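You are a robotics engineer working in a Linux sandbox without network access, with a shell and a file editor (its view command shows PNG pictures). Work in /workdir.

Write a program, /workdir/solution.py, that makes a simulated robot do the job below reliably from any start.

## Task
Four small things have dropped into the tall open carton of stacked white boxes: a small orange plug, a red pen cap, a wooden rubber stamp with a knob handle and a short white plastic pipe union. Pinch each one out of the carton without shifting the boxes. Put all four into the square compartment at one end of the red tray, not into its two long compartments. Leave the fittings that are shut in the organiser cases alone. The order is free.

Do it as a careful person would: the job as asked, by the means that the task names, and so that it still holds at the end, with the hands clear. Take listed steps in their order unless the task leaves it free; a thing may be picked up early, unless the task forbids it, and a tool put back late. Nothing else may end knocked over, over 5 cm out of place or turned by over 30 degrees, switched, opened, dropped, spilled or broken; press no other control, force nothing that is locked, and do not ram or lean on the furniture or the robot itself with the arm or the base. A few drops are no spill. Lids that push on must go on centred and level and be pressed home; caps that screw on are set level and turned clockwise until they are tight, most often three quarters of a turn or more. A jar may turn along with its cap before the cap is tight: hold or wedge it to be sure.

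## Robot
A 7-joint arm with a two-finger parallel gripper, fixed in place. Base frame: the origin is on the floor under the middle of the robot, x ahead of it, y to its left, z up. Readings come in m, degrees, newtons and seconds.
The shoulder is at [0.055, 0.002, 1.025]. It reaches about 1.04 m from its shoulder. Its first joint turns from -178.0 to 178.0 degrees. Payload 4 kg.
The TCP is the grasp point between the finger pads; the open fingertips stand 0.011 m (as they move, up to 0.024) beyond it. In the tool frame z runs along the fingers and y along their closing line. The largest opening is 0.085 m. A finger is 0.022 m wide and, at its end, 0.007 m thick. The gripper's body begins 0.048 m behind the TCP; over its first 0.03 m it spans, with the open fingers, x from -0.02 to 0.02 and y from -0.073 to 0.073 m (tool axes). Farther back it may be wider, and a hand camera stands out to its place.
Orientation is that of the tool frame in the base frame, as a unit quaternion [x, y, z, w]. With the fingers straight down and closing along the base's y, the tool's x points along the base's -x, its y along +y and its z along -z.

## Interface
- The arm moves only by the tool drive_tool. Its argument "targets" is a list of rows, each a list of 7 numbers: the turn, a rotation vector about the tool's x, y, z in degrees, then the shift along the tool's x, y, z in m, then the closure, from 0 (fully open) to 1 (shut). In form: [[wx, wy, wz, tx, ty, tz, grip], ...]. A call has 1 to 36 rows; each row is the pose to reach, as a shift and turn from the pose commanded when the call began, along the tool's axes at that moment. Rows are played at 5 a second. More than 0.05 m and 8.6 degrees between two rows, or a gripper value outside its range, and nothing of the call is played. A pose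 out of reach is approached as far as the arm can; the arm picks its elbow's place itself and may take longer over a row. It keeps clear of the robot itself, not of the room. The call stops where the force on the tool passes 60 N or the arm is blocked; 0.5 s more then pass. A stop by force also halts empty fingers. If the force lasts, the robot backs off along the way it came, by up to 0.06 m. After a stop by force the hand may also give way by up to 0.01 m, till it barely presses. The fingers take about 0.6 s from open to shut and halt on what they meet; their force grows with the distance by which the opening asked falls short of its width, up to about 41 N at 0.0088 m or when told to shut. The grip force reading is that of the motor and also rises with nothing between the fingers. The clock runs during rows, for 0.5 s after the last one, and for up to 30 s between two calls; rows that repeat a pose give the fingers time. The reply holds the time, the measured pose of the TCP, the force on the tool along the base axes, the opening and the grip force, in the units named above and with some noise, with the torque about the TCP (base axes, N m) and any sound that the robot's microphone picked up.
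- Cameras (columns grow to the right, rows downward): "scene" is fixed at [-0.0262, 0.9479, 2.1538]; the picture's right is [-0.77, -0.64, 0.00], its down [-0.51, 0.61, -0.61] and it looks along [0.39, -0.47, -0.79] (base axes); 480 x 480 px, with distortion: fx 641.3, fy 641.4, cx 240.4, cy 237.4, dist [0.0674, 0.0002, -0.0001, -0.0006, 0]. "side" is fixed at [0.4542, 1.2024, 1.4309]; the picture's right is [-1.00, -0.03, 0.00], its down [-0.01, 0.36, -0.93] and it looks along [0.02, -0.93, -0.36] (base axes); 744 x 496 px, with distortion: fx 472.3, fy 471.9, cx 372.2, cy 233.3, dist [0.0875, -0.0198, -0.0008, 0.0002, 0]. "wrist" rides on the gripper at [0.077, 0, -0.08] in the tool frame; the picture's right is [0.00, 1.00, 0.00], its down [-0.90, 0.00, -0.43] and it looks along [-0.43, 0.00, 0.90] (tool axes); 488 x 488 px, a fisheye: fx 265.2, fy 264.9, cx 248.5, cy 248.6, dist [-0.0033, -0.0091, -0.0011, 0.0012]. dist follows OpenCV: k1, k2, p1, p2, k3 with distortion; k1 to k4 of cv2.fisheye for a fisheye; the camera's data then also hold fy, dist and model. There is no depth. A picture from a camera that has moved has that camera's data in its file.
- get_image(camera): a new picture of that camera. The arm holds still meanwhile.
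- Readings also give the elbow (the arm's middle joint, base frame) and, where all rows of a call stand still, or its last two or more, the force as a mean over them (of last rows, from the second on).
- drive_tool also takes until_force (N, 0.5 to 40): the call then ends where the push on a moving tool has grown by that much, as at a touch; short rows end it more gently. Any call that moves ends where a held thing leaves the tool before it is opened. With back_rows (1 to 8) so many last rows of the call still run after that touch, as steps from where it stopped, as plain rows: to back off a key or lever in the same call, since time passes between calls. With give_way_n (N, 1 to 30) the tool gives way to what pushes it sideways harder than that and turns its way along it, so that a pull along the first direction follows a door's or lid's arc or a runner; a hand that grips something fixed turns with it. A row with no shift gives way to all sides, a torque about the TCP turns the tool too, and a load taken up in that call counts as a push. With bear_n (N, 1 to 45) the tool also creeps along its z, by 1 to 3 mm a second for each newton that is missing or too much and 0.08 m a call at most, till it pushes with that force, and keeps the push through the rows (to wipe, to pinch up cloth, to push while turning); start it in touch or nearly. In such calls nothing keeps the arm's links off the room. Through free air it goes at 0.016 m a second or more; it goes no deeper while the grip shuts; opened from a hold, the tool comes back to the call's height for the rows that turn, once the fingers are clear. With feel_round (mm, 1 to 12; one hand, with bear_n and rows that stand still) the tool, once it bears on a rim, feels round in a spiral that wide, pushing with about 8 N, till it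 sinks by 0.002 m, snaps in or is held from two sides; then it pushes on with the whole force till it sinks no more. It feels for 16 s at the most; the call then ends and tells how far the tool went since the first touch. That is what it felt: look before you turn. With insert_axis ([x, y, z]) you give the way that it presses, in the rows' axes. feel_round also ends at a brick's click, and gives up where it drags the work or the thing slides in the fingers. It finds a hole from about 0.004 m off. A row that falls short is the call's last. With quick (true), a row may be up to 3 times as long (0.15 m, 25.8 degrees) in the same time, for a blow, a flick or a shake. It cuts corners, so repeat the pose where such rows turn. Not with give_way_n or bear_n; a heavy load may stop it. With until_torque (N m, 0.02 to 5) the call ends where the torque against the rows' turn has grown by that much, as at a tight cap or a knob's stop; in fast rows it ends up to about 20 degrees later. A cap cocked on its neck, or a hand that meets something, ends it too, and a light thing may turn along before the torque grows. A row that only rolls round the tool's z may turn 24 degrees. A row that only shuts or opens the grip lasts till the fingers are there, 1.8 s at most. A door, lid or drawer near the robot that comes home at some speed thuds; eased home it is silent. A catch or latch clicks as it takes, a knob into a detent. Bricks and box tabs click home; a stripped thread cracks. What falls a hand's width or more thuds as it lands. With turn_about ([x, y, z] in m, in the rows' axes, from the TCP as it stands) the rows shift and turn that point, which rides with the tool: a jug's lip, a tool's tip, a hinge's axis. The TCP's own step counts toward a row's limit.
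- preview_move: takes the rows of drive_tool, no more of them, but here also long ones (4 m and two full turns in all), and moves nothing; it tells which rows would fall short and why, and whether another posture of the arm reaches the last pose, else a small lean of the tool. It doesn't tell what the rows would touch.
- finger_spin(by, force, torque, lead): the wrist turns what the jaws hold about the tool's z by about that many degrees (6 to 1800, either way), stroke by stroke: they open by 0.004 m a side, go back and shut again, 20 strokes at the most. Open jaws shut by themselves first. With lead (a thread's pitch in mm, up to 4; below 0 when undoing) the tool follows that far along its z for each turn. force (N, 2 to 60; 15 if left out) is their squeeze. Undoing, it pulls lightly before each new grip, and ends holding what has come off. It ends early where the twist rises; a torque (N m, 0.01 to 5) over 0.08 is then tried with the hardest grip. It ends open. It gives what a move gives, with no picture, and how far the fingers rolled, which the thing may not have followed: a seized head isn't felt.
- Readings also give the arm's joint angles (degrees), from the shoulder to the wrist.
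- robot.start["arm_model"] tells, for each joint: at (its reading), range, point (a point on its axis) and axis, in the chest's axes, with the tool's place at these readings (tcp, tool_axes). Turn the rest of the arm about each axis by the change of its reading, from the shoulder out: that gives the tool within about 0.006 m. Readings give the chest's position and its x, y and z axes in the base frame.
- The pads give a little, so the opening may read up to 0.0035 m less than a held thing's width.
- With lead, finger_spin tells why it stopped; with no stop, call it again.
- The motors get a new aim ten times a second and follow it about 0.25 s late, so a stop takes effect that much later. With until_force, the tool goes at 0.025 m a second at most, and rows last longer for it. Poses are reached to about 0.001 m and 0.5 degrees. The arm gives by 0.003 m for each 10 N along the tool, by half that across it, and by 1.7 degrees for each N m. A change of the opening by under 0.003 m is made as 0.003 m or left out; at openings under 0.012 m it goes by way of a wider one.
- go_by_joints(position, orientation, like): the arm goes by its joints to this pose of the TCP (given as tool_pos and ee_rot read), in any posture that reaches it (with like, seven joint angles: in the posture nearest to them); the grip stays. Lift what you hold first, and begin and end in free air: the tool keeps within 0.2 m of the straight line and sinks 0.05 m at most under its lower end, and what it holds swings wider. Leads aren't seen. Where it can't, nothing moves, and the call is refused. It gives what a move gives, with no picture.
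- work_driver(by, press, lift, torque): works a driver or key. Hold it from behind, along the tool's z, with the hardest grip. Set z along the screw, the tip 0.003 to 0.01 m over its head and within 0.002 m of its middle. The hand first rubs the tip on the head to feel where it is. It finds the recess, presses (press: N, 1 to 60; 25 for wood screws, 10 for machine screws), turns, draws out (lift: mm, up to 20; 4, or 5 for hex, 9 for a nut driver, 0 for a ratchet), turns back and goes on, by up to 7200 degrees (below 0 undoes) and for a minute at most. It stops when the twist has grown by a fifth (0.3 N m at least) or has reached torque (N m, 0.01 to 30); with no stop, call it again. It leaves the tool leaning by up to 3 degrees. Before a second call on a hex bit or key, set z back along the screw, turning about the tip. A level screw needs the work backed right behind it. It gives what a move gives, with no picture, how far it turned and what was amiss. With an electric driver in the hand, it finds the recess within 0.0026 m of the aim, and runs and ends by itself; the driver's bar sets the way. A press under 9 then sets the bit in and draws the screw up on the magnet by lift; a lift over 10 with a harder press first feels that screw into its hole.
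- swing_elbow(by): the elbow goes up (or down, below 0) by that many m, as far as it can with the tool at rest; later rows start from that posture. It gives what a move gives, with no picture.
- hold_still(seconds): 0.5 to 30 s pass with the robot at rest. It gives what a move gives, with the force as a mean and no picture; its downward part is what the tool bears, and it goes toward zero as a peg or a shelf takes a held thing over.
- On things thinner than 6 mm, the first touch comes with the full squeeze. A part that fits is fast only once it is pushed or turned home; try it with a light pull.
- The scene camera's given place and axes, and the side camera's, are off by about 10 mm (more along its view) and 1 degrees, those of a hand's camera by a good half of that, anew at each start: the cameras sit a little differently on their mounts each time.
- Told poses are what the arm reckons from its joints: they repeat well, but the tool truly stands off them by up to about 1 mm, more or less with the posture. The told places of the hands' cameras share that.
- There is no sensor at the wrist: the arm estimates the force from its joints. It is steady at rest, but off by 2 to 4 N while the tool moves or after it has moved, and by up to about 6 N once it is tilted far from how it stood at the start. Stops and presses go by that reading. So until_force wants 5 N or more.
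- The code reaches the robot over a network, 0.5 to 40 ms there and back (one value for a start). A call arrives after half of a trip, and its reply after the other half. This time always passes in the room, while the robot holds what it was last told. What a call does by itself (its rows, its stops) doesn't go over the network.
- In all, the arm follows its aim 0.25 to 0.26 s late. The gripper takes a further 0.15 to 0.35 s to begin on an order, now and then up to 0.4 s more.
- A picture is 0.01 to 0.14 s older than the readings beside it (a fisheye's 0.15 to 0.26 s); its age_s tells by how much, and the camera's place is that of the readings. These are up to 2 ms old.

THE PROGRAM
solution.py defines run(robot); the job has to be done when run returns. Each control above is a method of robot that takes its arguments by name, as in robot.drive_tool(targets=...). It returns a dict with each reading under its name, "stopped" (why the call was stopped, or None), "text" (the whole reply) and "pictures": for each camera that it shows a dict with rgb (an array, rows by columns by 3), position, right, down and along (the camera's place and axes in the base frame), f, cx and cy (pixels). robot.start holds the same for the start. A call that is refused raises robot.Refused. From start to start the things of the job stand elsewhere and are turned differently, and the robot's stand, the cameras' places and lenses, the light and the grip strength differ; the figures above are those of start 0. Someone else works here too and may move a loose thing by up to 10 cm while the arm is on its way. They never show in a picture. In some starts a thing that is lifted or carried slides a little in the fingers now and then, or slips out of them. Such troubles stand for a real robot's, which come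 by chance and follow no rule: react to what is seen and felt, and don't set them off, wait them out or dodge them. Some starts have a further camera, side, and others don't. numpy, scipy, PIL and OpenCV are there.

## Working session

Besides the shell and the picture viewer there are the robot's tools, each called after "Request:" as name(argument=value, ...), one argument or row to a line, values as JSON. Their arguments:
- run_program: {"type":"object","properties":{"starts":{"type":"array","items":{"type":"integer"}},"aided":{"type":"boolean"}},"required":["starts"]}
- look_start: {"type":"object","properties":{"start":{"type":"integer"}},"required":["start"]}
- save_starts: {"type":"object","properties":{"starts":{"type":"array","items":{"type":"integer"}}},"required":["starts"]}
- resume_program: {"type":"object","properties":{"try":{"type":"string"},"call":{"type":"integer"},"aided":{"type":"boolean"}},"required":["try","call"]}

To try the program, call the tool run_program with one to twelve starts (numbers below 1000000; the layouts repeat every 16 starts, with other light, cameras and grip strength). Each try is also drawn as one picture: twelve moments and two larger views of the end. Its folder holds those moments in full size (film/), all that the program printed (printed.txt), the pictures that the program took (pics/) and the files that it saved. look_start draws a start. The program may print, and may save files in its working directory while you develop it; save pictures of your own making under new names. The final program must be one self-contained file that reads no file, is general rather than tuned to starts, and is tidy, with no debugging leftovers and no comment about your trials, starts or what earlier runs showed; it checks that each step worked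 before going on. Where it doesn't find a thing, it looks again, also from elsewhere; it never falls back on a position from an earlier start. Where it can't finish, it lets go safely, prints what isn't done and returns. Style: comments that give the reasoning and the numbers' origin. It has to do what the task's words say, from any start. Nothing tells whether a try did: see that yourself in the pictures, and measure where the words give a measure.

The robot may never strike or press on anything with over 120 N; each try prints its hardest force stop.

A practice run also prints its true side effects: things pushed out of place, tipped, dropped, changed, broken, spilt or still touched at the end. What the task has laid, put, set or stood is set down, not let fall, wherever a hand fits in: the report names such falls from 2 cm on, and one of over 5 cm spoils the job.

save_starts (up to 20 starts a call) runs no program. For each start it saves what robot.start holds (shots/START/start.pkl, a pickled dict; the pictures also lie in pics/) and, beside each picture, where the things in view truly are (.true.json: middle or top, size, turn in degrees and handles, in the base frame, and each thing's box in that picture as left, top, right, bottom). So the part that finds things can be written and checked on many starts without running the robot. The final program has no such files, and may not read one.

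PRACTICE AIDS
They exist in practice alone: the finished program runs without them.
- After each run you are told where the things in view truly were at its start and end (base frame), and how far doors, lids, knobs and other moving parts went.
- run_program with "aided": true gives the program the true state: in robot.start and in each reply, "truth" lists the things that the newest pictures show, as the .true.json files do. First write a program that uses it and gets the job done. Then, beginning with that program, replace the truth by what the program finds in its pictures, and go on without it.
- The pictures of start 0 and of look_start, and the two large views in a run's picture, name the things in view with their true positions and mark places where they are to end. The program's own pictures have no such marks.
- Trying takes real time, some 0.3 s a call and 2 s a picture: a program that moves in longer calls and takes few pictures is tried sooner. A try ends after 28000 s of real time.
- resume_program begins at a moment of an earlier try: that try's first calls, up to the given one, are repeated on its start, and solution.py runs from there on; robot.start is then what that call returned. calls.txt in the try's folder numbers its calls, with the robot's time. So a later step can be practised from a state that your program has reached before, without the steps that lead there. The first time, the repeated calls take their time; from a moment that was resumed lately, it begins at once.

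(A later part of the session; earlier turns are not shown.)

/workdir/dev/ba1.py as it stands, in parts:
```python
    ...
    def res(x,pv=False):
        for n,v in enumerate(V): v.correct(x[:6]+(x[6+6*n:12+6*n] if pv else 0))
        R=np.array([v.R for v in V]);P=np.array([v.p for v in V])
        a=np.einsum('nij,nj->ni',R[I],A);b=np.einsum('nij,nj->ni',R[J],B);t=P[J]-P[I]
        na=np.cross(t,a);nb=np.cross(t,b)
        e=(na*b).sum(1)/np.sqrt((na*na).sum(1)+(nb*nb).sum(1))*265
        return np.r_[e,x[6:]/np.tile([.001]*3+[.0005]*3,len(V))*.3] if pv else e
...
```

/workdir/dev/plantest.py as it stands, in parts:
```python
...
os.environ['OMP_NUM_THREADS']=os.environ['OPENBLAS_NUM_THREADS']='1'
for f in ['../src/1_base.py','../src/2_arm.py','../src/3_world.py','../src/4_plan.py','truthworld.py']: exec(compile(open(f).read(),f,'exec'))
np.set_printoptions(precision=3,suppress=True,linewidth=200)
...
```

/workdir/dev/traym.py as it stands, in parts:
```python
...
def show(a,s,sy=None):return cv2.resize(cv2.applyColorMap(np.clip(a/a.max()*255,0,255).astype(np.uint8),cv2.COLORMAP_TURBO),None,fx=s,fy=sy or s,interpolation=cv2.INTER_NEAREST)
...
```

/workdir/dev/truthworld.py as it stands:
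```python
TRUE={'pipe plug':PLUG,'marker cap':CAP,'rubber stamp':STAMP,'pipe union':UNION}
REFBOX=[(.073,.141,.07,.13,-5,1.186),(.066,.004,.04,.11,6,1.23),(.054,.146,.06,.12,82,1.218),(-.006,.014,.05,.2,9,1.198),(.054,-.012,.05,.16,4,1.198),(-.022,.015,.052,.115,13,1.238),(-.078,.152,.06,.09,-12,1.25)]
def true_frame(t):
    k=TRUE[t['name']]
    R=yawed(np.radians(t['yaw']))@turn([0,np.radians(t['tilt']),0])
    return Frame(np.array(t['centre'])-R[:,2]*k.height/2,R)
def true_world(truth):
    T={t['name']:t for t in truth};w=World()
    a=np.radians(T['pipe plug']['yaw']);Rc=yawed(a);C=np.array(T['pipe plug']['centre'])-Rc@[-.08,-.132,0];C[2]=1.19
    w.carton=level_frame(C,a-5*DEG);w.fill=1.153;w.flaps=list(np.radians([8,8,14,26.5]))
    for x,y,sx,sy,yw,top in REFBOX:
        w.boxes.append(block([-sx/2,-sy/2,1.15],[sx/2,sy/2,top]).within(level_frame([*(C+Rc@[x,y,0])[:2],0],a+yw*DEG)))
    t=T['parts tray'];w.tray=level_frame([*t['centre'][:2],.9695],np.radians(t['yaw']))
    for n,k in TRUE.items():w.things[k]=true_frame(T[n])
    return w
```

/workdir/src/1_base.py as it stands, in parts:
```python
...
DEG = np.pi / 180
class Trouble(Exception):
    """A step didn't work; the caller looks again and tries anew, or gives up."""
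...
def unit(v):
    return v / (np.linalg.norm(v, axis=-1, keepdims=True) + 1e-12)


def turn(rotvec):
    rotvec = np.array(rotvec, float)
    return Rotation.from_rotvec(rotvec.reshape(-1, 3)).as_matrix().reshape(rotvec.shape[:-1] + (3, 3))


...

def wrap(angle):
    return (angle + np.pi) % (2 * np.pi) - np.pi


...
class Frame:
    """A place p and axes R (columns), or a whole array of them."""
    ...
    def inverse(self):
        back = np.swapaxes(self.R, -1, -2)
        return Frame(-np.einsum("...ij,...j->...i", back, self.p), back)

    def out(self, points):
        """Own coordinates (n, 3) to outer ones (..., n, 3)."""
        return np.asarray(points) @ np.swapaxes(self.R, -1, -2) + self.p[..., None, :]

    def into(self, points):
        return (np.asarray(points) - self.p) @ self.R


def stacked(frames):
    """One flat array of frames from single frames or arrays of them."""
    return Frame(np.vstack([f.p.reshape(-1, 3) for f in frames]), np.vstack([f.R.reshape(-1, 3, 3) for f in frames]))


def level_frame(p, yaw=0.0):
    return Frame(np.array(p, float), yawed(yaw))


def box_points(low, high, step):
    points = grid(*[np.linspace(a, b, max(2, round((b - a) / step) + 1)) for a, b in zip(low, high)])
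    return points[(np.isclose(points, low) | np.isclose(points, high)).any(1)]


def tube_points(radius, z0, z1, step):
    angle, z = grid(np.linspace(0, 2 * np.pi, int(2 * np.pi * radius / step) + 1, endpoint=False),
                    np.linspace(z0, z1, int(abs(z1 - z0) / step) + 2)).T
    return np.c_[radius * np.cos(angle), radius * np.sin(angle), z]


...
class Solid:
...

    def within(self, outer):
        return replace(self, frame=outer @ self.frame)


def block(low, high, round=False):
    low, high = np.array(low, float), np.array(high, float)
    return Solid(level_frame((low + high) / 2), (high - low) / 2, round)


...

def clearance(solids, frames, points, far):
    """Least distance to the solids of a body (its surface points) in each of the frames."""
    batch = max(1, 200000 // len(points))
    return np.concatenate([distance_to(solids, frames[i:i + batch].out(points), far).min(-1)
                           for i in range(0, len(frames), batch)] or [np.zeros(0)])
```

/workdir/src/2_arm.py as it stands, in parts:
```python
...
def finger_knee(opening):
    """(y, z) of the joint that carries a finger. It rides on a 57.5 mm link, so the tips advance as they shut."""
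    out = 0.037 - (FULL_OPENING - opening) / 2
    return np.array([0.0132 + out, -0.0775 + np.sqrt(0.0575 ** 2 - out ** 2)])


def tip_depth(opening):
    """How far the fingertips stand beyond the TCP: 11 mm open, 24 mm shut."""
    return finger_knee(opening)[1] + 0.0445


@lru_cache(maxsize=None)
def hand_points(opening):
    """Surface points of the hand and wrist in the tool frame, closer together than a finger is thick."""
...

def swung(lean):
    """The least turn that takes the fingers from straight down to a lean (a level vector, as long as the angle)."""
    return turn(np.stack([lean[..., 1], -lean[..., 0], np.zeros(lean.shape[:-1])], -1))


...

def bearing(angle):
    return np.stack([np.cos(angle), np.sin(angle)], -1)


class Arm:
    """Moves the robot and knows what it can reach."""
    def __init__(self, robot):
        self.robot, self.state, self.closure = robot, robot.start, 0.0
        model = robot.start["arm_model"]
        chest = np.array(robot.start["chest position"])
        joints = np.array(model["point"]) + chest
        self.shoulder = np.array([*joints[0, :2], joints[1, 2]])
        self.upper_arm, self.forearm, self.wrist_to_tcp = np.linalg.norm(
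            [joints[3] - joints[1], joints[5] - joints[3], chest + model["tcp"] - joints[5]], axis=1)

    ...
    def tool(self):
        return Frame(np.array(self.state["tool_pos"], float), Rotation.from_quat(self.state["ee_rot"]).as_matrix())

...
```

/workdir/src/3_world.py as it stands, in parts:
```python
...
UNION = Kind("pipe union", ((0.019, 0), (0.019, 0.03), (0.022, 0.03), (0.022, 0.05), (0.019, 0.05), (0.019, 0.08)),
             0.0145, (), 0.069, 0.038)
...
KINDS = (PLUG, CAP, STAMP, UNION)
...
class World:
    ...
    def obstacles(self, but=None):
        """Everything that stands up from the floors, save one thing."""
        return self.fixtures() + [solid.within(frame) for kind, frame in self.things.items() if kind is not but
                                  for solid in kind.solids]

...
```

```bash
cd /workdir
python - <<'E'
s=open('src/2_arm.py').read()
a=s.index("@lru_cache(maxsize=None)\ndef hand_points");b=s.index("def swung")
s=s[:a]+'''def hand_parts(opening):
    """Surface points of the fingers' and the palm's convex parts, closer together than a finger is thick."""
    hinge, motor, knee = np.array([0.0132, -0.0775]), np.array([0.0306, -0.0835]), finger_knee(opening)
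    swing = np.arctan2(0.037, 0.044) - np.arctan2(*(knee - hinge))
    crank = motor + 0.0317 * bearing(swing - 0.119)
    heel, tip, face = knee + [0.018, -0.0065], tip_depth(opening), opening / 2
    finger = [box_points([-0.011, face, tip - 0.0375], [0.011, face + 0.0075, tip], 0.0055),
              box_points([-0.0075, face + 0.013, tip - 0.0375], [0.0075, face + 0.0135, tip - 0.005], 0.0065)]
    for a, b, half_width in ((hinge, knee, 0.0195), (knee, heel, 0.0135), (heel, crank, 0.0135), (crank, motor, 0.01)):
        along = unit(b - a)
        link = box_points([-half_width, -0.006, -0.004], [half_width, 0.006, np.linalg.norm(b - a) + 0.004], 0.0085)
        finger.append(np.c_[link[:, 0], a + link[:, 1:2] * [along[1], -along[0]] + link[:, 2:] * along])
    palm = box_points([-0.03, -0.02, -0.075], [0.03, 0.02, -0.064], 0.01)
    return finger + [part * [1, -1, 1] for part in finger] + [palm]


@lru_cache(maxsize=None)
def hand_points(opening):
    """Surface points of the whole hand and wrist in the tool frame."""
    return np.vstack(hand_parts(opening) + [
        box_points([-0.032, -0.0425, -0.1], [0.032, 0.0425, -0.075], 0.014),    # housing
        box_points([-0.059, -0.018, -0.116], [-0.035, 0.018, -0.076], 0.008),   # black box opposite the camera
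        box_points([0.064, -0.015, -0.11], [0.099, 0.015, -0.077], 0.011),      # camera
        box_points([0.04, -0.047, -0.17], [0.076, 0.047, -0.142], 0.015),       # white module behind it
        tube_points(0.038, -0.1, -0.142, 0.014), tube_points(0.047, -0.142, -0.35, 0.02)])


'''+s[b:]
bear='''def bearing(angle):
    return np.stack([np.cos(angle), np.sin(angle)], -1)


'''
s=s.replace(bear,'')
open('src/2_arm.py','w').write(s)
s=open('src/1_base.py').read()
s=s.replace("def wrap(angle)",bear+"def wrap(angle)")
s=s.replace('''    def within(self, outer):''','''    def hides(self, eye, points):
        """Whether the solid lies between an eye and each point."""
        origin, ray = self.frame.into(eye), (points - eye) @ self.frame.R + 1e-12
        ends = (np.array([-self.half, self.half])[:, None] - origin) / ray
        enter, leave = ends.min(0).max(1), ends.max(0).min(1)
        if self.round:
            square = (ray[:, :2] ** 2).sum(1)
            nearest = -(ray[:, :2] @ origin[:2]) / square
            chord = np.sqrt(np.maximum(nearest ** 2 - (origin[:2] @ origin[:2] - self.half[0] ** 2) / square, 0))
            enter, leave = np.maximum(enter, nearest - chord), np.minimum(leave, nearest + chord)
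        return np.maximum(enter, 0) < np.minimum(leave, 1)

    def shrunk(self, by):
        return replace(self, half=np.maximum(self.half - by, 1e-4))

    def within(self, outer):''')
s=s.replace('''def clearance(''','''def hidden(solids, eye, points):
    result = np.zeros(len(points), bool)
    for solid in solids:
        result |= solid.hides(eye, points)
    return result


def clearance(''')
open('src/1_base.py','w').write(s)
E
cat > src/5_see.py <<'E'


# --------------------------------------------------------------------------------------------------- pictures

BINS = 12       # of an edge's direction in a picture, 15 degrees each


class View:
    """One picture of the hand's camera, a fisheye."""

    def __init__(self, picture, tool, opening, mount):
        self.rgb, self.tool, self.opening = picture["rgb"], tool, opening
        axes = np.column_stack([picture["right"], picture["down"], picture["along"]])
        self.told = Frame(np.array(picture["position"], float), Rotation.from_matrix(axes).as_matrix())
        self.focal, self.centre = np.array([picture["f"], picture["fy"]]), np.array([picture["cx"], picture["cy"]])
        self.lens = np.array(picture["dist"][:4], float)
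        self.remount(mount)

    def remount(self, mount):
        """Correct the camera's told frame, and mark the pixels that show neither the hand nor the lens's dark rim."""
        self.frame = self.told @ mount
        self.free = np.zeros(self.rgb.shape[:2], np.uint8)
        cv2.circle(self.free, self.centre.round().astype(int), int(self.focal[0]), 1, -1)
        for part in hand_parts(self.opening):
            cv2.fillConvexPoly(self.free, cv2.convexHull(self.project(self.tool.out(part)).round().astype(np.int32)), 0)
        self.free = cv2.erode(self.free, np.ones((7, 7)), borderValue=0)

    def project(self, points):
        x, y, z = np.moveaxis(self.frame.into(points), -1, 0).astype(np.float32)
        k, off_axis = self.lens.astype(np.float32), np.sqrt(x * x + y * y) + np.float32(1e-9)
        angle = np.minimum(np.arctan2(off_axis, z), 1.5)
        square = angle * angle
        scale = angle * (1 + square * (k[0] + square * (k[1] + square * (k[2] + square * k[3])))) / off_axis
        return np.stack([x * scale, y * scale], -1) * self.focal.astype(np.float32) + self.centre.astype(np.float32)

    def own_rays(self, pixels):
        """Directions in the camera's axes."""
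        bent = (np.asarray(pixels, float) - self.centre) / self.focal
        angles = np.linspace(0, 1.5, 600)
        angle = np.interp(np.linalg.norm(bent, axis=-1), angles * np.polyval([*self.lens[::-1], 1], angles ** 2), angles)
        return np.concatenate([unit(bent) * np.sin(angle)[..., None], np.cos(angle)[..., None]], -1)

    def rays(self, pixels):
        return self.own_rays(pixels) @ self.frame.R.T

    def cells(self, pixels):
        """Row and column of each pixel; those outside the picture get its border, which is never free."""
        return tuple(np.clip(pixels[..., 1 - i] + 0.5, 0, self.free.shape[i] - 1).astype(np.int32) for i in (0, 1))

    def sees(self, points, solids):
        return (self.free[self.cells(self.project(points))] > 0) & ~hidden(solids, self.frame.p, points)

    @cached_property
    def hsv(self):
        """Hue in degrees (red is 0), saturation and brightness."""
        hsv = cv2.cvtColor(cv2.GaussianBlur(self.rgb.astype(np.float32), (0, 0), 1.0), cv2.COLOR_RGB2HSV)
        hsv[..., 0] = (hsv[..., 0] + 180) % 360 - 180
        return hsv

    @cached_property
    def features(self):
        """SIFT features well away from the hand, whose place in the picture isn't known before the calibration."""
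        points, descriptors = cv2.SIFT_create(1200, contrastThreshold=0.015).detectAndCompute(
            cv2.cvtColor(self.rgb, cv2.COLOR_RGB2GRAY), cv2.erode(self.free, np.ones((41, 41))))
        # OpenCV's SIFT doubles the picture first, which shifts its points by a quarter pixel.
        return self.own_rays(np.array([point.pt for point in points]).reshape(-1, 2) - 0.25), descriptors

    @cached_property
    def edges(self):
        """Thin edges to a fraction of a pixel: their places, normals and strengths (0 to 1)."""
        # In the logarithm an edge is as strong in shade as in light; the offset keeps the grain of dark parts down.
        image = np.log(cv2.GaussianBlur(self.rgb.astype(np.float32), (0, 0), 1.0) + 20)
        gx, gy = cv2.Sobel(image, -1, 1, 0), cv2.Sobel(image, -1, 0, 1)
        xx, yy, xy = (gx * gx).sum(2), (gy * gy).sum(2), 2 * (gx * gy).sum(2)
        normal, size = bearing(np.arctan2(xy, xx - yy) / 2), np.sqrt(xx + yy + np.hypot(xx - yy, xy))
        size /= np.percentile(size[self.free > 0], 25)
        steps = (normal * np.minimum(size * 30, 30000)[..., None]).astype(np.int16)
        on_edge = cv2.Canny(steps[..., 0], steps[..., 1], 45, 90, L2gradient=True) > 0
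        places, normal, peak = np.argwhere(on_edge)[:, ::-1], normal[on_edge], size[on_edge]
        before, after = (ndimage.map_coordinates(size, (places + s * normal).T[::-1], order=1) for s in (-1, 1))
        shift = np.clip((before - after) / (2 * (before + after - 2 * peak) - 1e-9), -0.6, 0.6)
        return (places + normal * shift[:, None]).astype(np.float32), normal, np.minimum(peak / 5, 1)

    @cached_property
    def edge_tables(self):
        """For each bin of direction and each pixel: the nearest edge within 20 degrees, and how dense such edges are."""
        places, normals, strengths = self.edges
        nearest, density = [], []
        for wanted in bearing(np.arange(BINS) * np.pi / BINS):
            alike = np.flatnonzero(np.abs(normals @ wanted) > np.cos(20 * DEG))
            index, weight = np.zeros(self.free.shape, np.int32), np.zeros(self.free.shape, np.float32)
            index[self.cells(places[alike])], weight[self.cells(places[alike])] = alike, strengths[alike]
            labels = cv2.distanceTransformWithLabels((weight == 0).astype(np.uint8), cv2.DIST_L2, 5,
                                                     labelType=cv2.DIST_LABEL_PIXEL)[1]
            nearest.append(np.append(0, index[weight > 0])[labels].astype(np.uint16))
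            density.append(cv2.GaussianBlur(weight, (0, 0), 8)[::4, ::4].copy())
        return np.array(nearest), np.array(density)

    def across(self, points, tangents):
        """The normals, in the picture, of edges that run along these tangents."""
        along = unit(self.project(points + 0.001 * tangents) - self.project(points))
        return np.stack([along[..., 1], -along[..., 0]], -1)

    def match(self, pixels, normals, scale):
        """For each expected edge: the offset of the nearest like one, its fit (0 to 1), and the fit by chance."""
        (places, _, strengths), (nearest, density) = self.edges, self.edge_tables
        bins = np.round(np.arctan2(normals[..., 1], normals[..., 0]) * BINS / np.pi).astype(np.int32) % BINS
        rows, columns = self.cells(pixels)
        index, free = nearest[bins, rows, columns], self.free[rows, columns]
        dx, dy = places[index, 0] - pixels[..., 0], places[index, 1] - pixels[..., 1]
        offset, aside = dx * normals[..., 0] + dy * normals[..., 1], dx * normals[..., 1] - dy * normals[..., 0]
        fit = strengths[index] * np.exp(-(offset / scale) ** 2 / 2 - (aside / (scale + 1)) ** 2 / 2)
        chance = 1 - np.exp(-np.float32(2.5 * scale) * density[bins, rows // 4, columns // 4])
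        return offset, fit * free, chance * free


def calibrate(views):
    """The camera's true frame in its told one, and the points in the room that the views agree on.

    The arm's poses are good to a millimetre, so the mount is the one correction that makes the rays through
    matching features meet. Turning the hand between the views tells its shift from that of the room.
    """
    matcher, pairs = cv2.BFMatcher(), []
    for (i, first), (j, second) in itertools.combinations(enumerate(views), 2):
        if min(len(first.features[0]), len(second.features[0])) > 2:
            pairs += [(i, best.queryIdx, j, best.trainIdx)
                      for best, next_best in matcher.knnMatch(first.features[1], second.features[1], k=2)
                      if best.distance < 0.7 * next_best.distance]
    if len(pairs) < 60:
        raise Trouble("too few features to calibrate the camera")
    i, a, j, b = np.array(pairs).T
    offsets = np.cumsum([0] + [len(view.features[0]) for view in views])
    a, b, rays = a + offsets[i], b + offsets[j], np.vstack([view.features[0] for view in views])
    told, owner = stacked([view.told for view in views]), np.repeat(np.arange(len(views)), np.diff(offsets))

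    def lines(x):
        cameras = told @ Frame(x[3:], turn(x[:3]))
        return cameras.p[owner], np.einsum("nij,nj->ni", cameras.R[owner], rays)

    def misses(x):
        eyes, directions = lines(x)
        first, second = (np.cross(eyes[b] - eyes[a], directions[k]) for k in (a, b))
        angles = (first * directions[b]).sum(1) / np.sqrt((first ** 2 + second ** 2).sum(1) + 1e-12)
        return angles * views[0].focal[0]

    x = np.zeros(6)
    for pixels in (2, 0.3):
        # The last six terms keep the mount near its told place (1 degree, 10 mm) where the features say little.
        x = least_squares(lambda x: np.append(misses(x), 0.3 * x / np.repeat([DEG, 0.01], 3)), x,
                          loss="cauchy", f_scale=pixels, x_scale=0.01).x

    # A point counts if one feature meets its matches in two other views there, at a usable angle.
    eyes, directions = lines(x)
    base, cosine = eyes[b] - eyes[a], (directions[a] * directions[b]).sum(1)
    depth = (base * (directions[a] - cosine[:, None] * directions[b])).sum(1) / (1 - cosine ** 2 + 1e-12)
    good = (np.abs(misses(x)) < 0.7) & (cosine < np.cos(8 * DEG)) & (depth > 0.1) & (depth < 1)
    points = (eyes[a] + depth[:, None] * directions[a])[good]
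    repeated = cKDTree(points).query(points, k=3)[0][:, 2] < 0.004
    return Frame(x[3:], turn(x[:3])), points[repeated]


# ------------------------------------------------------------------------------------------ fitting the models

@dataclass(frozen=True, eq=False)
class Outline:
    """Short pieces of a model's possible edges, each with the normals of the two faces that meet there."""
    points: np.ndarray
    tangents: np.ndarray
    faces: np.ndarray
    solids: list            # which hide parts of it

    def __add__(self, other):
        return Outline(np.vstack([self.points, other.points]), np.vstack([self.tangents, other.tangents]),
                       np.vstack([self.faces, other.faces]), self.solids + other.solids)

    def seen_from(self, eye, frame):
        """Points and tangents of the pieces that show: the silhouette, and sharp creases turned to the eye."""
        sight = unit(frame.into(eye) - self.points)
        facing = np.einsum("nkj,nj->nk", self.faces, sight) > 0
        sharp = (self.faces[:, 0] * self.faces[:, 1]).sum(1) < 0.6
        shown = np.flatnonzero(np.where(sharp, facing.any(1), facing[:, 0] != facing[:, 1])
                               & (np.abs((self.tangents * sight).sum(1)) < 0.95))
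        shown = shown[~hidden(self.solids, frame.into(eye), self.points[shown])]
        return frame.out(self.points[shown]), self.tangents[shown] @ frame.R.T


def straight_edge(start, end, faces, step):
    start, end = np.array(start, float), np.array(end, float)
    count = max(1, round(np.linalg.norm(end - start) / step))
    return Outline(start + (np.arange(count)[:, None] + 0.5) / count * (end - start),
                   np.tile(unit(end - start), (count, 1)), np.tile(np.array(faces, float), (count, 1, 1)), [])


def joined(outlines):
    return sum(outlines[1:], outlines[0])


def box_outline(solid, step):
    edges = []
    for axis, first, second in itertools.product(range(3), (-1, 1), (-1, 1)):
        along, faces = solid.frame.R[:, axis] * solid.half[axis], np.roll(solid.frame.R.T, -axis, 0)[1:] * [[first], [second]]
        middle = solid.frame.p + np.roll(solid.half, -axis)[1:] @ faces
        edges.append(straight_edge(middle - along, middle + along, faces, step))
    return replace(joined(edges), solids=[solid.shrunk(0.0005)])


@lru_cache(maxsize=None)
def thing_outline(kind):
    """Lines along its sides every 7.5 degrees, a ring at each bend of its profile, and its base; pieces of 3 mm."""
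    profile = np.array(((0, kind.profile[0][1]),) + kind.profile + ((kind.bore, kind.height),)
                       + ((kind.bore, kind.height - 0.01),) * (kind.bore > 0))
    if kind is UNION:
        profile = np.vstack([[[kind.bore, 0.01], [kind.bore, 0]], profile[1:]])
    normals = unit(np.diff(profile, axis=0))[:, ::-1] * [1, -1]
    parts = []

    def around(pair, angle):
        return np.append(pair[0] * bearing(angle), pair[1])

    for (low, high), normal in zip(zip(profile, profile[1:]), normals):
        if high[1] > low[1]:
            parts += [straight_edge(around(low, a), around(high, a), [around(normal, a + s * 3.75 * DEG) for s in (-1, 1)],
                                    0.003) for a in np.arange(48) * 7.5 * DEG]
    for (radius, z), below, above in zip(profile[1:], normals, normals[1:]):
        if below[0] * above[1] > below[1] * above[0] and not (kind.base and z == kind.base[2]):
            angles = np.linspace(0, 2 * np.pi, round(2 * np.pi * radius / 0.003), endpoint=False)
            parts.append(Outline(np.array([around((radius, z), a) for a in angles]),
                                 np.array([around((1, 0), a + np.pi / 2) for a in angles]),
                                 np.array([[around(below, a), around(above, a)] for a in angles]), []))
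    if kind.base:
        parts.append(box_outline(kind.solids[-1], 0.003))
    cores = [block([-min(r0, r1)] * 2 + [z0], [min(r0, r1)] * 2 + [z1], round=True).shrunk(0.0005)
             for (r0, z0), (r1, z1) in zip(kind.profile, kind.profile[1:]) if z1 > z0]
    outline = joined(parts)
    return replace(outline, solids=outline.solids + cores)


def showing(outline, frame, view, solids):
    points, tangents = outline.seen_from(view.frame.p, frame)
    seen = view.sees(points, solids)
    return points[seen], tangents[seen]


def agreement(outline, frame, views, solids, scale=1.0):
    """The share of an outline's showing pieces that lie on edges beyond chance, and how many show."""
    total, count = 0.0, 0
    for view in views:
        points, tangents = showing(outline, frame, view, solids)
        _, fit, chance = view.match(view.project(points), view.across(points, tangents), scale)
        total, count = total + (fit - chance).sum(), count + len(points)
    return total / (count + 10), count


# What a fit may change: turns about x, y, z, then shifts along them.
ON_FLOOR, UPRIGHT, FREE = [2, 3, 4], [2, 3, 4, 5], [0, 1, 2, 3, 4, 5]


def refine(outline, frame, views, solids, freedom, scales=(3, 2, 1.4, 1)):
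    """Move a model till its edges lie on those of the pictures (least squares, heeding ever nearer edges only)."""
    for scale in scales:
        pieces = [[frame.inverse.out(points), tangents @ frame.R]
                  for points, tangents in (showing(outline, frame, view, solids) for view in views)]
        for _ in range(3):
            pivot = frame.out([outline.points.mean(0)])[0]
            # A little damping (a pixel's worth for 2 degrees or 1 mm) holds what the edges leave open.
            normal, pull = np.diag(np.repeat([1 / (2 * DEG), 1 / 0.001], 3) ** 2), np.zeros(6)
            for view, (points, tangents) in zip(views, pieces):
                points, tangents = frame.out(points), tangents @ frame.R.T
                pixels, normals = view.project(points), view.across(points, tangents)
                offset, fit, _ = view.match(pixels, normals, scale)
                sideways = unit(np.cross(points - view.frame.p, tangents))
                gain = ((view.project(points + 0.001 * sideways) - pixels) * normals).sum(1) / 0.001
                rows = gain[:, None] * np.c_[np.cross(points - pivot, sideways), sideways]
                normal, pull = normal + (rows.T * fit) @ rows, pull + (rows.T * fit) @ offset
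            step = np.zeros(6)
            step[freedom] = np.linalg.solve(normal[np.ix_(freedom, freedom)], pull[freedom])
            frame = Frame(pivot + step[3:] + turn(step[:3]) @ (frame.p - pivot), turn(step[:3]) @ frame.R)
    return frame
E
cd dev; cat > lib.py <<'E'
import sys,pickle,json,time,glob,os
os.environ['OMP_NUM_THREADS']=os.environ['OPENBLAS_NUM_THREADS']='1'
for _f in sorted(glob.glob('/workdir/src/[1-9]*.py'))+['/workdir/dev/truthworld.py']: exec(compile(open(_f).read(),_f,'exec'))
np.set_printoptions(precision=4,suppress=True,linewidth=200)
ID=Frame(np.zeros(3),np.eye(3))
def load(run,tags=None,cal=True):
    D=pickle.load(open(f'/workdir/runs/{run}/log.pkl','rb'));V=[]
    for r in D['log']:
        if 'wrist' in r['pictures'] and (tags is None or r['tag'].split()[0] in tags):
            s=r['state'];v=View(r['pictures']['wrist'],Frame(np.array(s['tool_pos']),Rotation.from_quat(s['ee_rot']).as_matrix()),s['gripper_width'],ID)
            v.tag=r['tag'];v.truth={t['name']:t for t in r.get('truth',[])};v.state=s;V.append(v)
    if cal:
        f=f'/workdir/dev/cache/{run}.npy'
        if not os.path.exists(f):
            m,_=calibrate([v for v in V if v.tag.split()[0] in('sweep','carton','tray','hover','over','left','end','lifted','survey')]);np.save(f,np.c_[m.p,m.R])
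        a=np.load(f);D['mount']=Frame(a[:,0],a[:,1:])
        for v in V:v.remount(D['mount'])
    return D,V
def draw(v,items,centre=None,half=60,zoom=3,edges=False,gain=1):
    im=np.clip(v.rgb[...,::-1]*float(gain),0,255).astype(np.uint8);c=np.array([244,244]) if centre is None else v.project(centre)
    o=np.clip(c-half,0,488-2*half).astype(int);im=cv2.resize(im[o[1]:o[1]+2*half,o[0]:o[0]+2*half],None,fx=zoom,fy=zoom,interpolation=cv2.INTER_CUBIC)
    P=lambda u:((u-o+.5)*zoom-.5).round().astype(int)
    if edges:
        for u in P(v.edges[0]):
            if 0<=u[0]<im.shape[1] and 0<=u[1]<im.shape[0]: im[u[1],u[0]]=(255,255,0)
    for pts,col in items:
        for u in P(v.project(pts)):cv2.circle(im,(int(u[0]),int(u[1])),1,col,-1)
    return im
def sheet(ims,n,f='w.png'):
    ims=list(ims);ims+=[ims[0]*0]*(-len(ims)%n);cv2.imwrite('/workdir/dev/'+f,np.vstack([np.hstack(ims[i:i+n]) for i in range(0,len(ims),n)]))
E
mkdir -p cache; cat > t.py <<'E'
from lib import *
ims=[]
for st in (0,3,5,6,9,10):
    t=time.time();D,V=load(f'003_start{st}',('sweep','carton','tray'));print(st,D['mount'].p*1000,Rotation.from_matrix(D['mount'].R).as_rotvec(True),time.time()-t)
    C=[v for v in V if v.tag=='carton'];T={}
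    for v in C:T.update(v.truth)
    w=true_world(list(T.values())+D['start']['truth']*0+[t for t in D['start']['truth'] if t['name']=='parts tray'])
    for k in KINDS:
        f0=w.things[k];S=[s.shrunk(.002) for s in w.obstacles(k)];o=thing_outline(k);t=time.time()
        f=refine(o,f0,C,S,UPRIGHT);g=refine(o,f,C,S,FREE)
        print('  ',k.name,(f.p-f0.p)*1000,np.round(agreement(o,f,C,S),2),'free',(g.p-f0.p)*1000,np.degrees(np.arccos(g.R[2,2])).round(1),round(time.time()-t,2))
        if st in(0,5,9):
            for v in (C[0],C[7]):ims.append(draw(v,[(showing(o,f,v,S)[0],(0,255,0))],f.out([[0,0,k.height/2]])[0],half=45,zoom=3,edges=True))
sheet(ims,6)
E
python t.py
```

```text
0 [-1.4526 -1.5139 12.0353] [ 0.3127 -0.0398  0.2555] 1.426910638809204
   orange plug [ 0.2448 -1.0101 -1.8261] [  0.55 741.  ] free [-0.3309 -0.9011 -2.2779] 6.4 1.23
   red pen cap [-0.6632 -0.1279  0.7996] [  0.53 416.  ] free [-0.4963 -0.2533  0.8279] 0.6 0.14
   rubber stamp [-0.6824 -0.361   3.4282] [   0.42 1030.  ] free [-0.2574 -0.295   3.347 ] 1.0 0.19
   pipe union [ 0.0903 -1.008   0.8291] [   0.43 1573.  ] free [-0.5103 -0.9615  0.6577] 0.7 0.21
3 [-5.499   0.68   -6.9904] [-0.0292 -0.0716  0.247 ] 1.3841707706451416
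   orange plug [ 0.029  -2.1252 -3.2311] [  0.56 743.  ] free [-0.1124 -2.1939 -3.2857] 2.0 1.11
   red pen cap [-0.3337 -1.3108  0.52  ] [  0.55 295.  ] free [-0.2798 -1.2912  0.5251] 0.1 0.14
   rubber stamp [-0.3449 -2.443   1.9721] [  0.5 647. ] free [-0.3241 -2.2133  2.3452] 0.6 0.19
   pipe union [-0.5609 -2.5068  0.2076] [   0.44 1418.  ] free [-0.9714 -2.2747  0.0807] 0.5 0.21
5 [ -0.0213  -4.4118 -13.4382] [-0.3495 -0.2523  0.7149] 1.2919158935546875
   orange plug [-0.4306 -1.0547 -0.6993] [  0.54 264.  ] free [-0.5816 -0.7547 -0.595 ] 5.0 1.18
   red pen cap [-1.1676 -0.7959  2.3912] [  0.53 116.  ] free [-0.8903 -1.2344  3.0547] 1.7 0.13
   rubber stamp [ 0.4296 -1.125   1.7882] [  0.42 663.  ] free [ 0.2118 -1.266   1.8782] 0.8 0.18
   pipe union [-0.9529 -1.6767  1.9765] [  0.38 788.  ] free [-0.9889 -3.0542  1.6905] 1.5 0.2
6 [ 4.8781  0.4712 -8.9833] [ 0.1026  0.3374 -0.2927] 1.5227224826812744
   orange plug [ 0.0463 -1.3758 -1.351 ] [  0.55 742.  ] free [-0.414  -1.2369 -1.9883] 5.4 1.12
   red pen cap [-2.2876 -0.3192  1.7268] [  0.52 344.  ] free [-2.0948 -0.5672  1.8018] 0.9 0.14
   rubber stamp [-1.223  -1.0944  2.1492] [  0.44 583.  ] free [-1.377  -1.2906  2.0026] 0.4 0.18
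   pipe union [-0.6835 -0.844   1.8876] [   0.42 1508.  ] free [-1.4659 -0.8422  1.6141] 0.9 0.2
9 [  8.3166   0.6868 -12.0288] [0.3064 0.2636 0.0575] 1.3982396125793457
   orange plug [-3.7689  1.2524  1.5936] [  0.51 772.  ] free [-3.9418  1.8694  0.3689] 9.3 1.11
   red pen cap [-3.0938  1.9916  5.0508] [  0.51 322.  ] free [-3.189   1.7459  5.1367] 0.9 0.14
   rubber stamp [-3.6306  1.3682  4.6156] [  0.38 599.  ] free [-2.9947  1.1336  4.9226] 1.7 0.18
   pipe union [-3.3481  1.6038  4.3541] [   0.33 1395.  ] free [-2.6107  2.9489  4.1702] 1.5 0.2
10 [ 6.57    7.2038 -3.0014] [-0.4579 -0.0724 -0.0822] 1.543541431427002
   orange plug [-0.3991 -0.0784 -2.5965] [  0.56 751.  ] free [-0.3448 -0.004  -2.5266] 0.8 1.22
   red pen cap [-1.6895  0.6495  1.2084] [  0.61 330.  ] free [-1.5239  0.9829  1.194 ] 1.0 0.14
   rubber stamp [-1.4893  0.7154  2.5136] [  0.48 765.  ] free [-1.7587  1.1017  2.5369] 0.8 0.18
   pipe union [-0.8131  1.091   0.0137] [   0.46 1495.  ] free [-1.2849  1.0807 -0.0556] 0.5 0.2
```

View /workdir/dev/w.png

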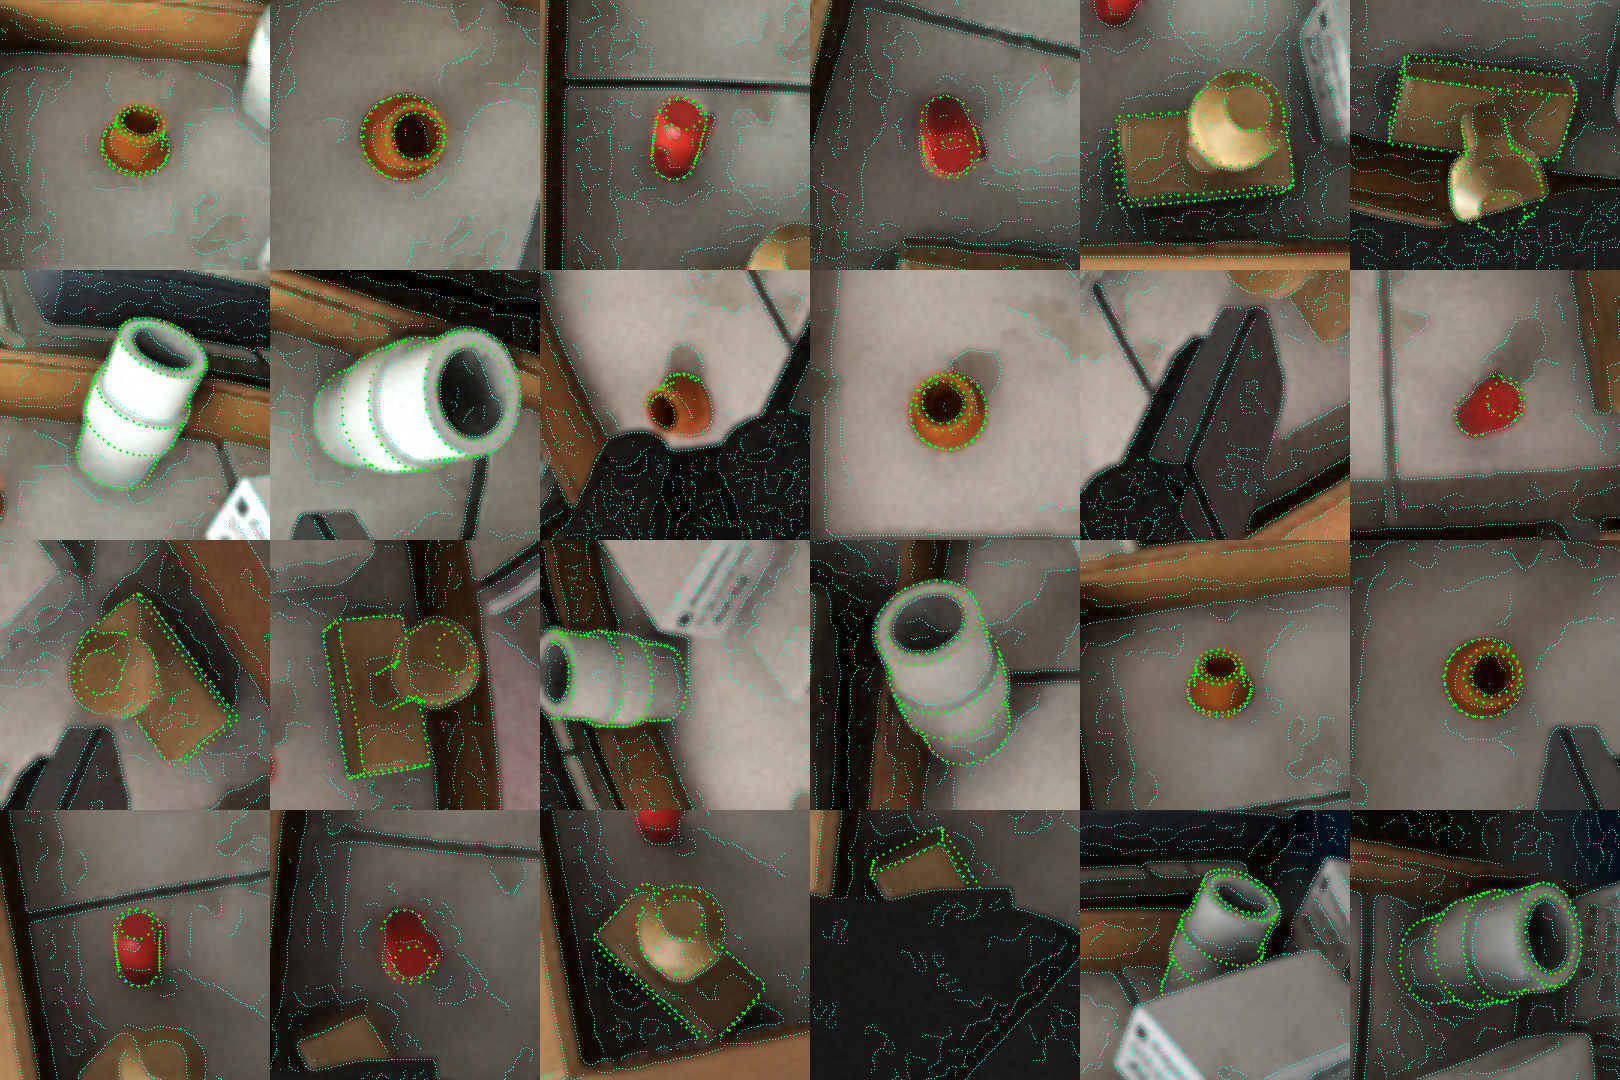

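```bash
cd /workdir/dev; cat > t.py <<'E'
from lib import *
ims=[]
for st in (0,5,9):
    D,V=load(f'003_start{st}',('sweep','carton','tray'));print(np.load(f'd{st}.npy')[3:]*1000,D['mount'].p*1000,V[0].opening)
    v=V[0];m=np.mean([x.rgb for x in V],0);v.rgb=(255*(m/200)**.6).clip(0,255).astype(np.uint8)
    for s in(-1,1):
        o=box_outline(block([-.011,min(s*.0426,s*.0501),-.0265],[.011,max(s*.0426,s*.0501),.011]),.002)
        ims.append(draw(v,[(o.seen_from(v.frame.p,v.tool)[0],(0,255,0))],v.tool.out([[0,s*.05,-.012]])[0],half=65,zoom=4))
sheet(ims[::2]+ims[1::2],3)
E
python t.py
```

```text
[-1.2382 -1.3872 11.9777] [-1.4526 -1.5139 12.0353] 0.0853
[ -0.0175  -4.3784 -13.4349] [ -0.0213  -4.4118 -13.4382] 0.0851
[  8.3763   0.5516 -11.9072] [  8.3166   0.6868 -12.0288] 0.0853
```

View /workdir/dev/w.png

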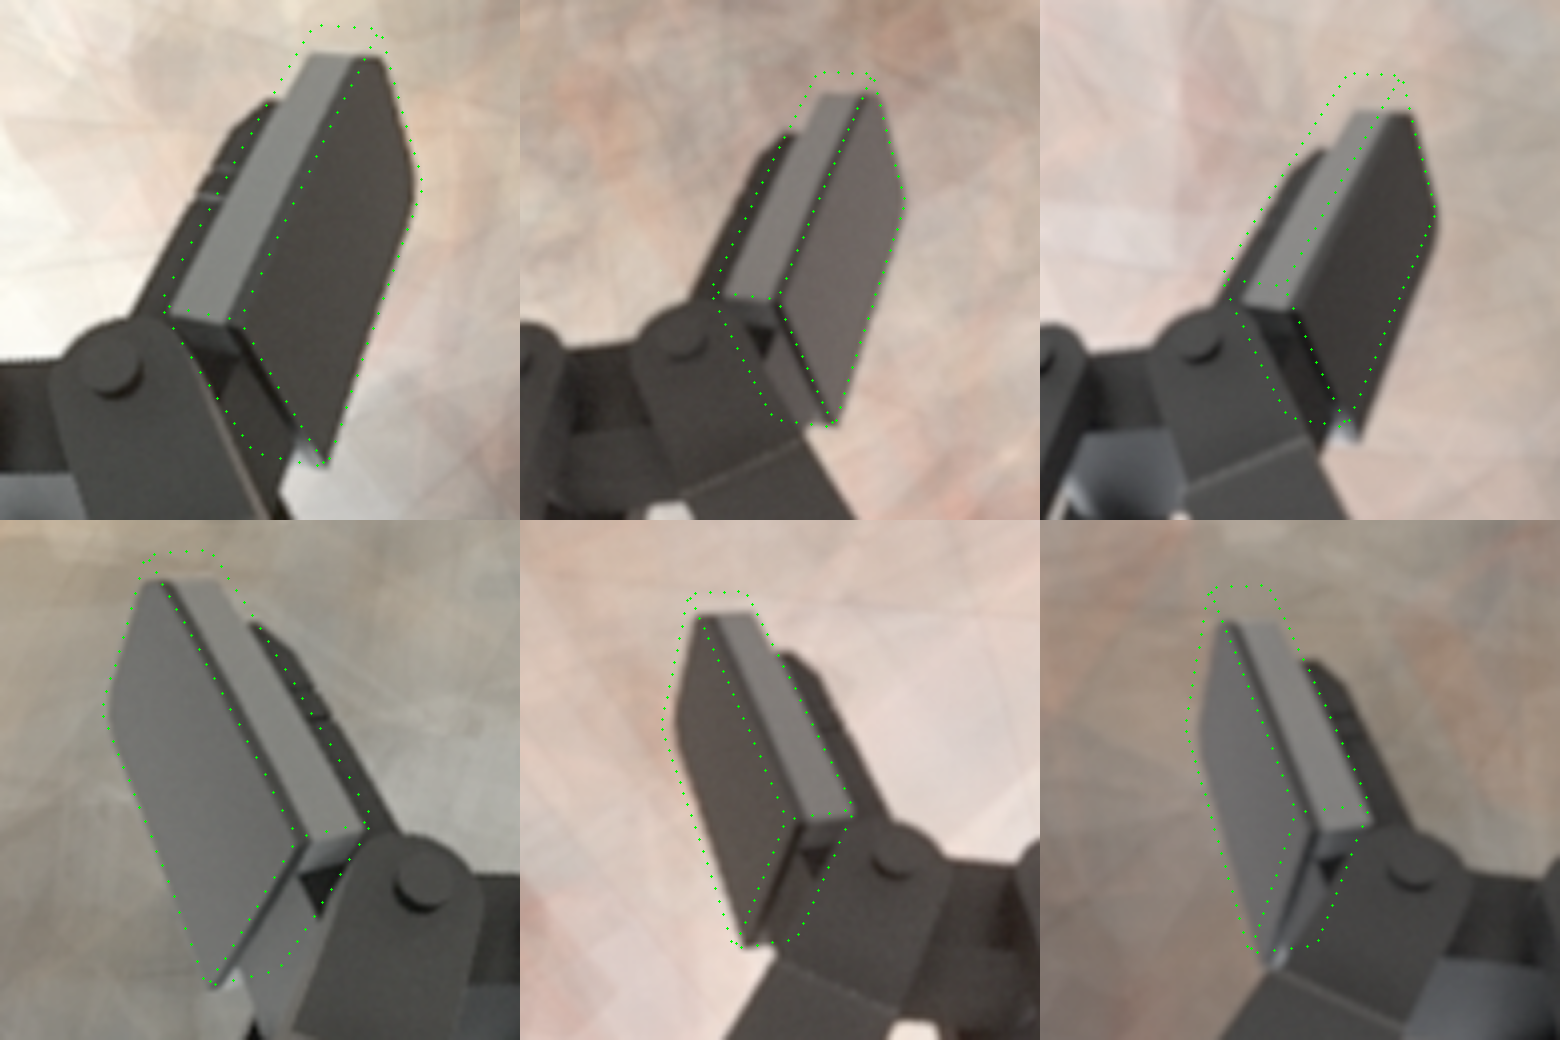

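```bash
cd /workdir; python - <<'E'
s=open('src/5_see.py').read()
s=s.replace('''        # In the logarithm an edge is as strong in shade as in light; the offset keeps the grain of dark parts down.
        image = np.log(cv2.GaussianBlur(self.rgb.astype(np.float32), (0, 0), 1.0) + 20)
        gx, gy = cv2.Sobel(image, -1, 1, 0), cv2.Sobel(image, -1, 0, 1)
''','''        # Divided by the light round it, an edge is as strong in shade as in sun; the 20 keeps dark parts' grain down.
        image = cv2.GaussianBlur(self.rgb.astype(np.float32), (0, 0), 0.9)
        light = cv2.GaussianBlur(image, (0, 0), 8) + 20
        gx, gy = cv2.Sobel(image, -1, 1, 0) / light, cv2.Sobel(image, -1, 0, 1) / light
''')
s=s.replace('''        self.rgb, self.tool, self.opening = picture["rgb"], tool, opening
''','''        self.picture, self.rgb, self.tool, self.opening = picture, picture["rgb"], tool, opening
''')
open('src/5_see.py','w').write(s)
E
cd dev; cat > t.py <<'E'
from lib import *
S=[]
for st in (0,3,5,6,9,10):
    D,V=load(f'003_start{st}',('sweep','carton','tray'))
    v=View(dict(V[0].picture,rgb=np.mean([x.rgb for x in V],0)),V[0].tool,V[0].opening,D['mount']);v.free[1:-1,1:-1]=1;S.append(v);print(V[0].opening,v.tool.into(v.told.p))
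def pads(g,face=.0426):
    xa,z1,z2,z3,yo=g;E=[]
    for s in(-1,1):
        for a,b in (([xa,face,-.022],[xa,face,.005]),([-.008,face,z1],[.008,face,z2]),([.011,face+.002,z3],[.011,face+.006,z3]),([.011,yo,.002],[.011,yo,.006])):
            E.append(straight_edge(np.array(a)*[1,s,1],np.array(b)*[1,s,1],[[1,0,0],[-1,0,0]],.001))
    return joined(E)
def offs(v,g,d,sc):
    o=pads(g);f=v.tool@level_frame(d);p=f.out(o.points);t=o.tangents@f.R.T
    return v.match(v.project(p),v.across(p,t),sc)[:2]
g=np.array([-.011,.009,.008,.007,.05]);d=np.zeros((6,3))
for i,v in enumerate(S):
    d[i]=v.tool.into(refine(pads(g),v.tool,[v],[],[3,4,5],(8,5,3,2,1)).p)
print(d*1000)
def res(x):
    g,d=x[:5],x[5:].reshape(6,3)
    return np.concatenate([offs(v,g,e,2)[0] for v,e in zip(S,d)]+[d[[0,1,2,3,5]].mean(0)*3e4])
x=least_squares(res,np.r_[g,d.ravel()]+1e-4,diff_step=None,jac=lambda x:np.array([(res(x+e)-res(x-e))/2e-4 for e in np.eye(23)*1e-4]).T,loss='soft_l1',f_scale=.3,x_scale=.001).x
print(x[:5]*1000,x[5:].reshape(6,3)*1000,np.median(abs(res(x))),np.abs(res(x)).max())
ims=[]
for v,e in zip(S,x[5:].reshape(6,3)):
    ims.append(draw(v,[((v.tool@level_frame(e)).out(pads(x[:5]).points),(0,255,0))],v.tool.out([[0,.05,-.012]])[0],half=65,zoom=4,gain=2))
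sheet(ims,3)
E
python t.py
```

```text
0.0853 [ 0.0761 -0.0005 -0.0804]
0.0853 [ 0.0759  0.0005 -0.08  ]
0.0851 [ 0.077   0.0011 -0.0794]
0.0853 [ 0.0763  0.0004 -0.0802]
0.0853 [ 0.076   0.0006 -0.08  ]
0.0851 [ 0.0767 -0.0013 -0.0795]
[[-0.0486 -0.0517  1.8928]
 [-1.3548  1.1407  2.5153]
 [ 0.6077  0.8259  1.3599]
 [-0.9891  0.7661  0.959 ]
 [-1.4717  1.2542  0.9389]
 [-0.6323 -0.9406  2.7876]]
[-11.236    8.8273   8.7634   8.1304  48.5406] [[ 0.2562 -0.054   1.5414]
 [-0.9997  1.1362  1.9438]
 [ 0.8735  0.8183  1.0598]
 [-0.5688  0.7576  0.8941]
 [-1.354   1.2647  0.6821]
 [-0.2757 -0.9398  2.5149]] 0.11585021018981934 47.72353472510655
```

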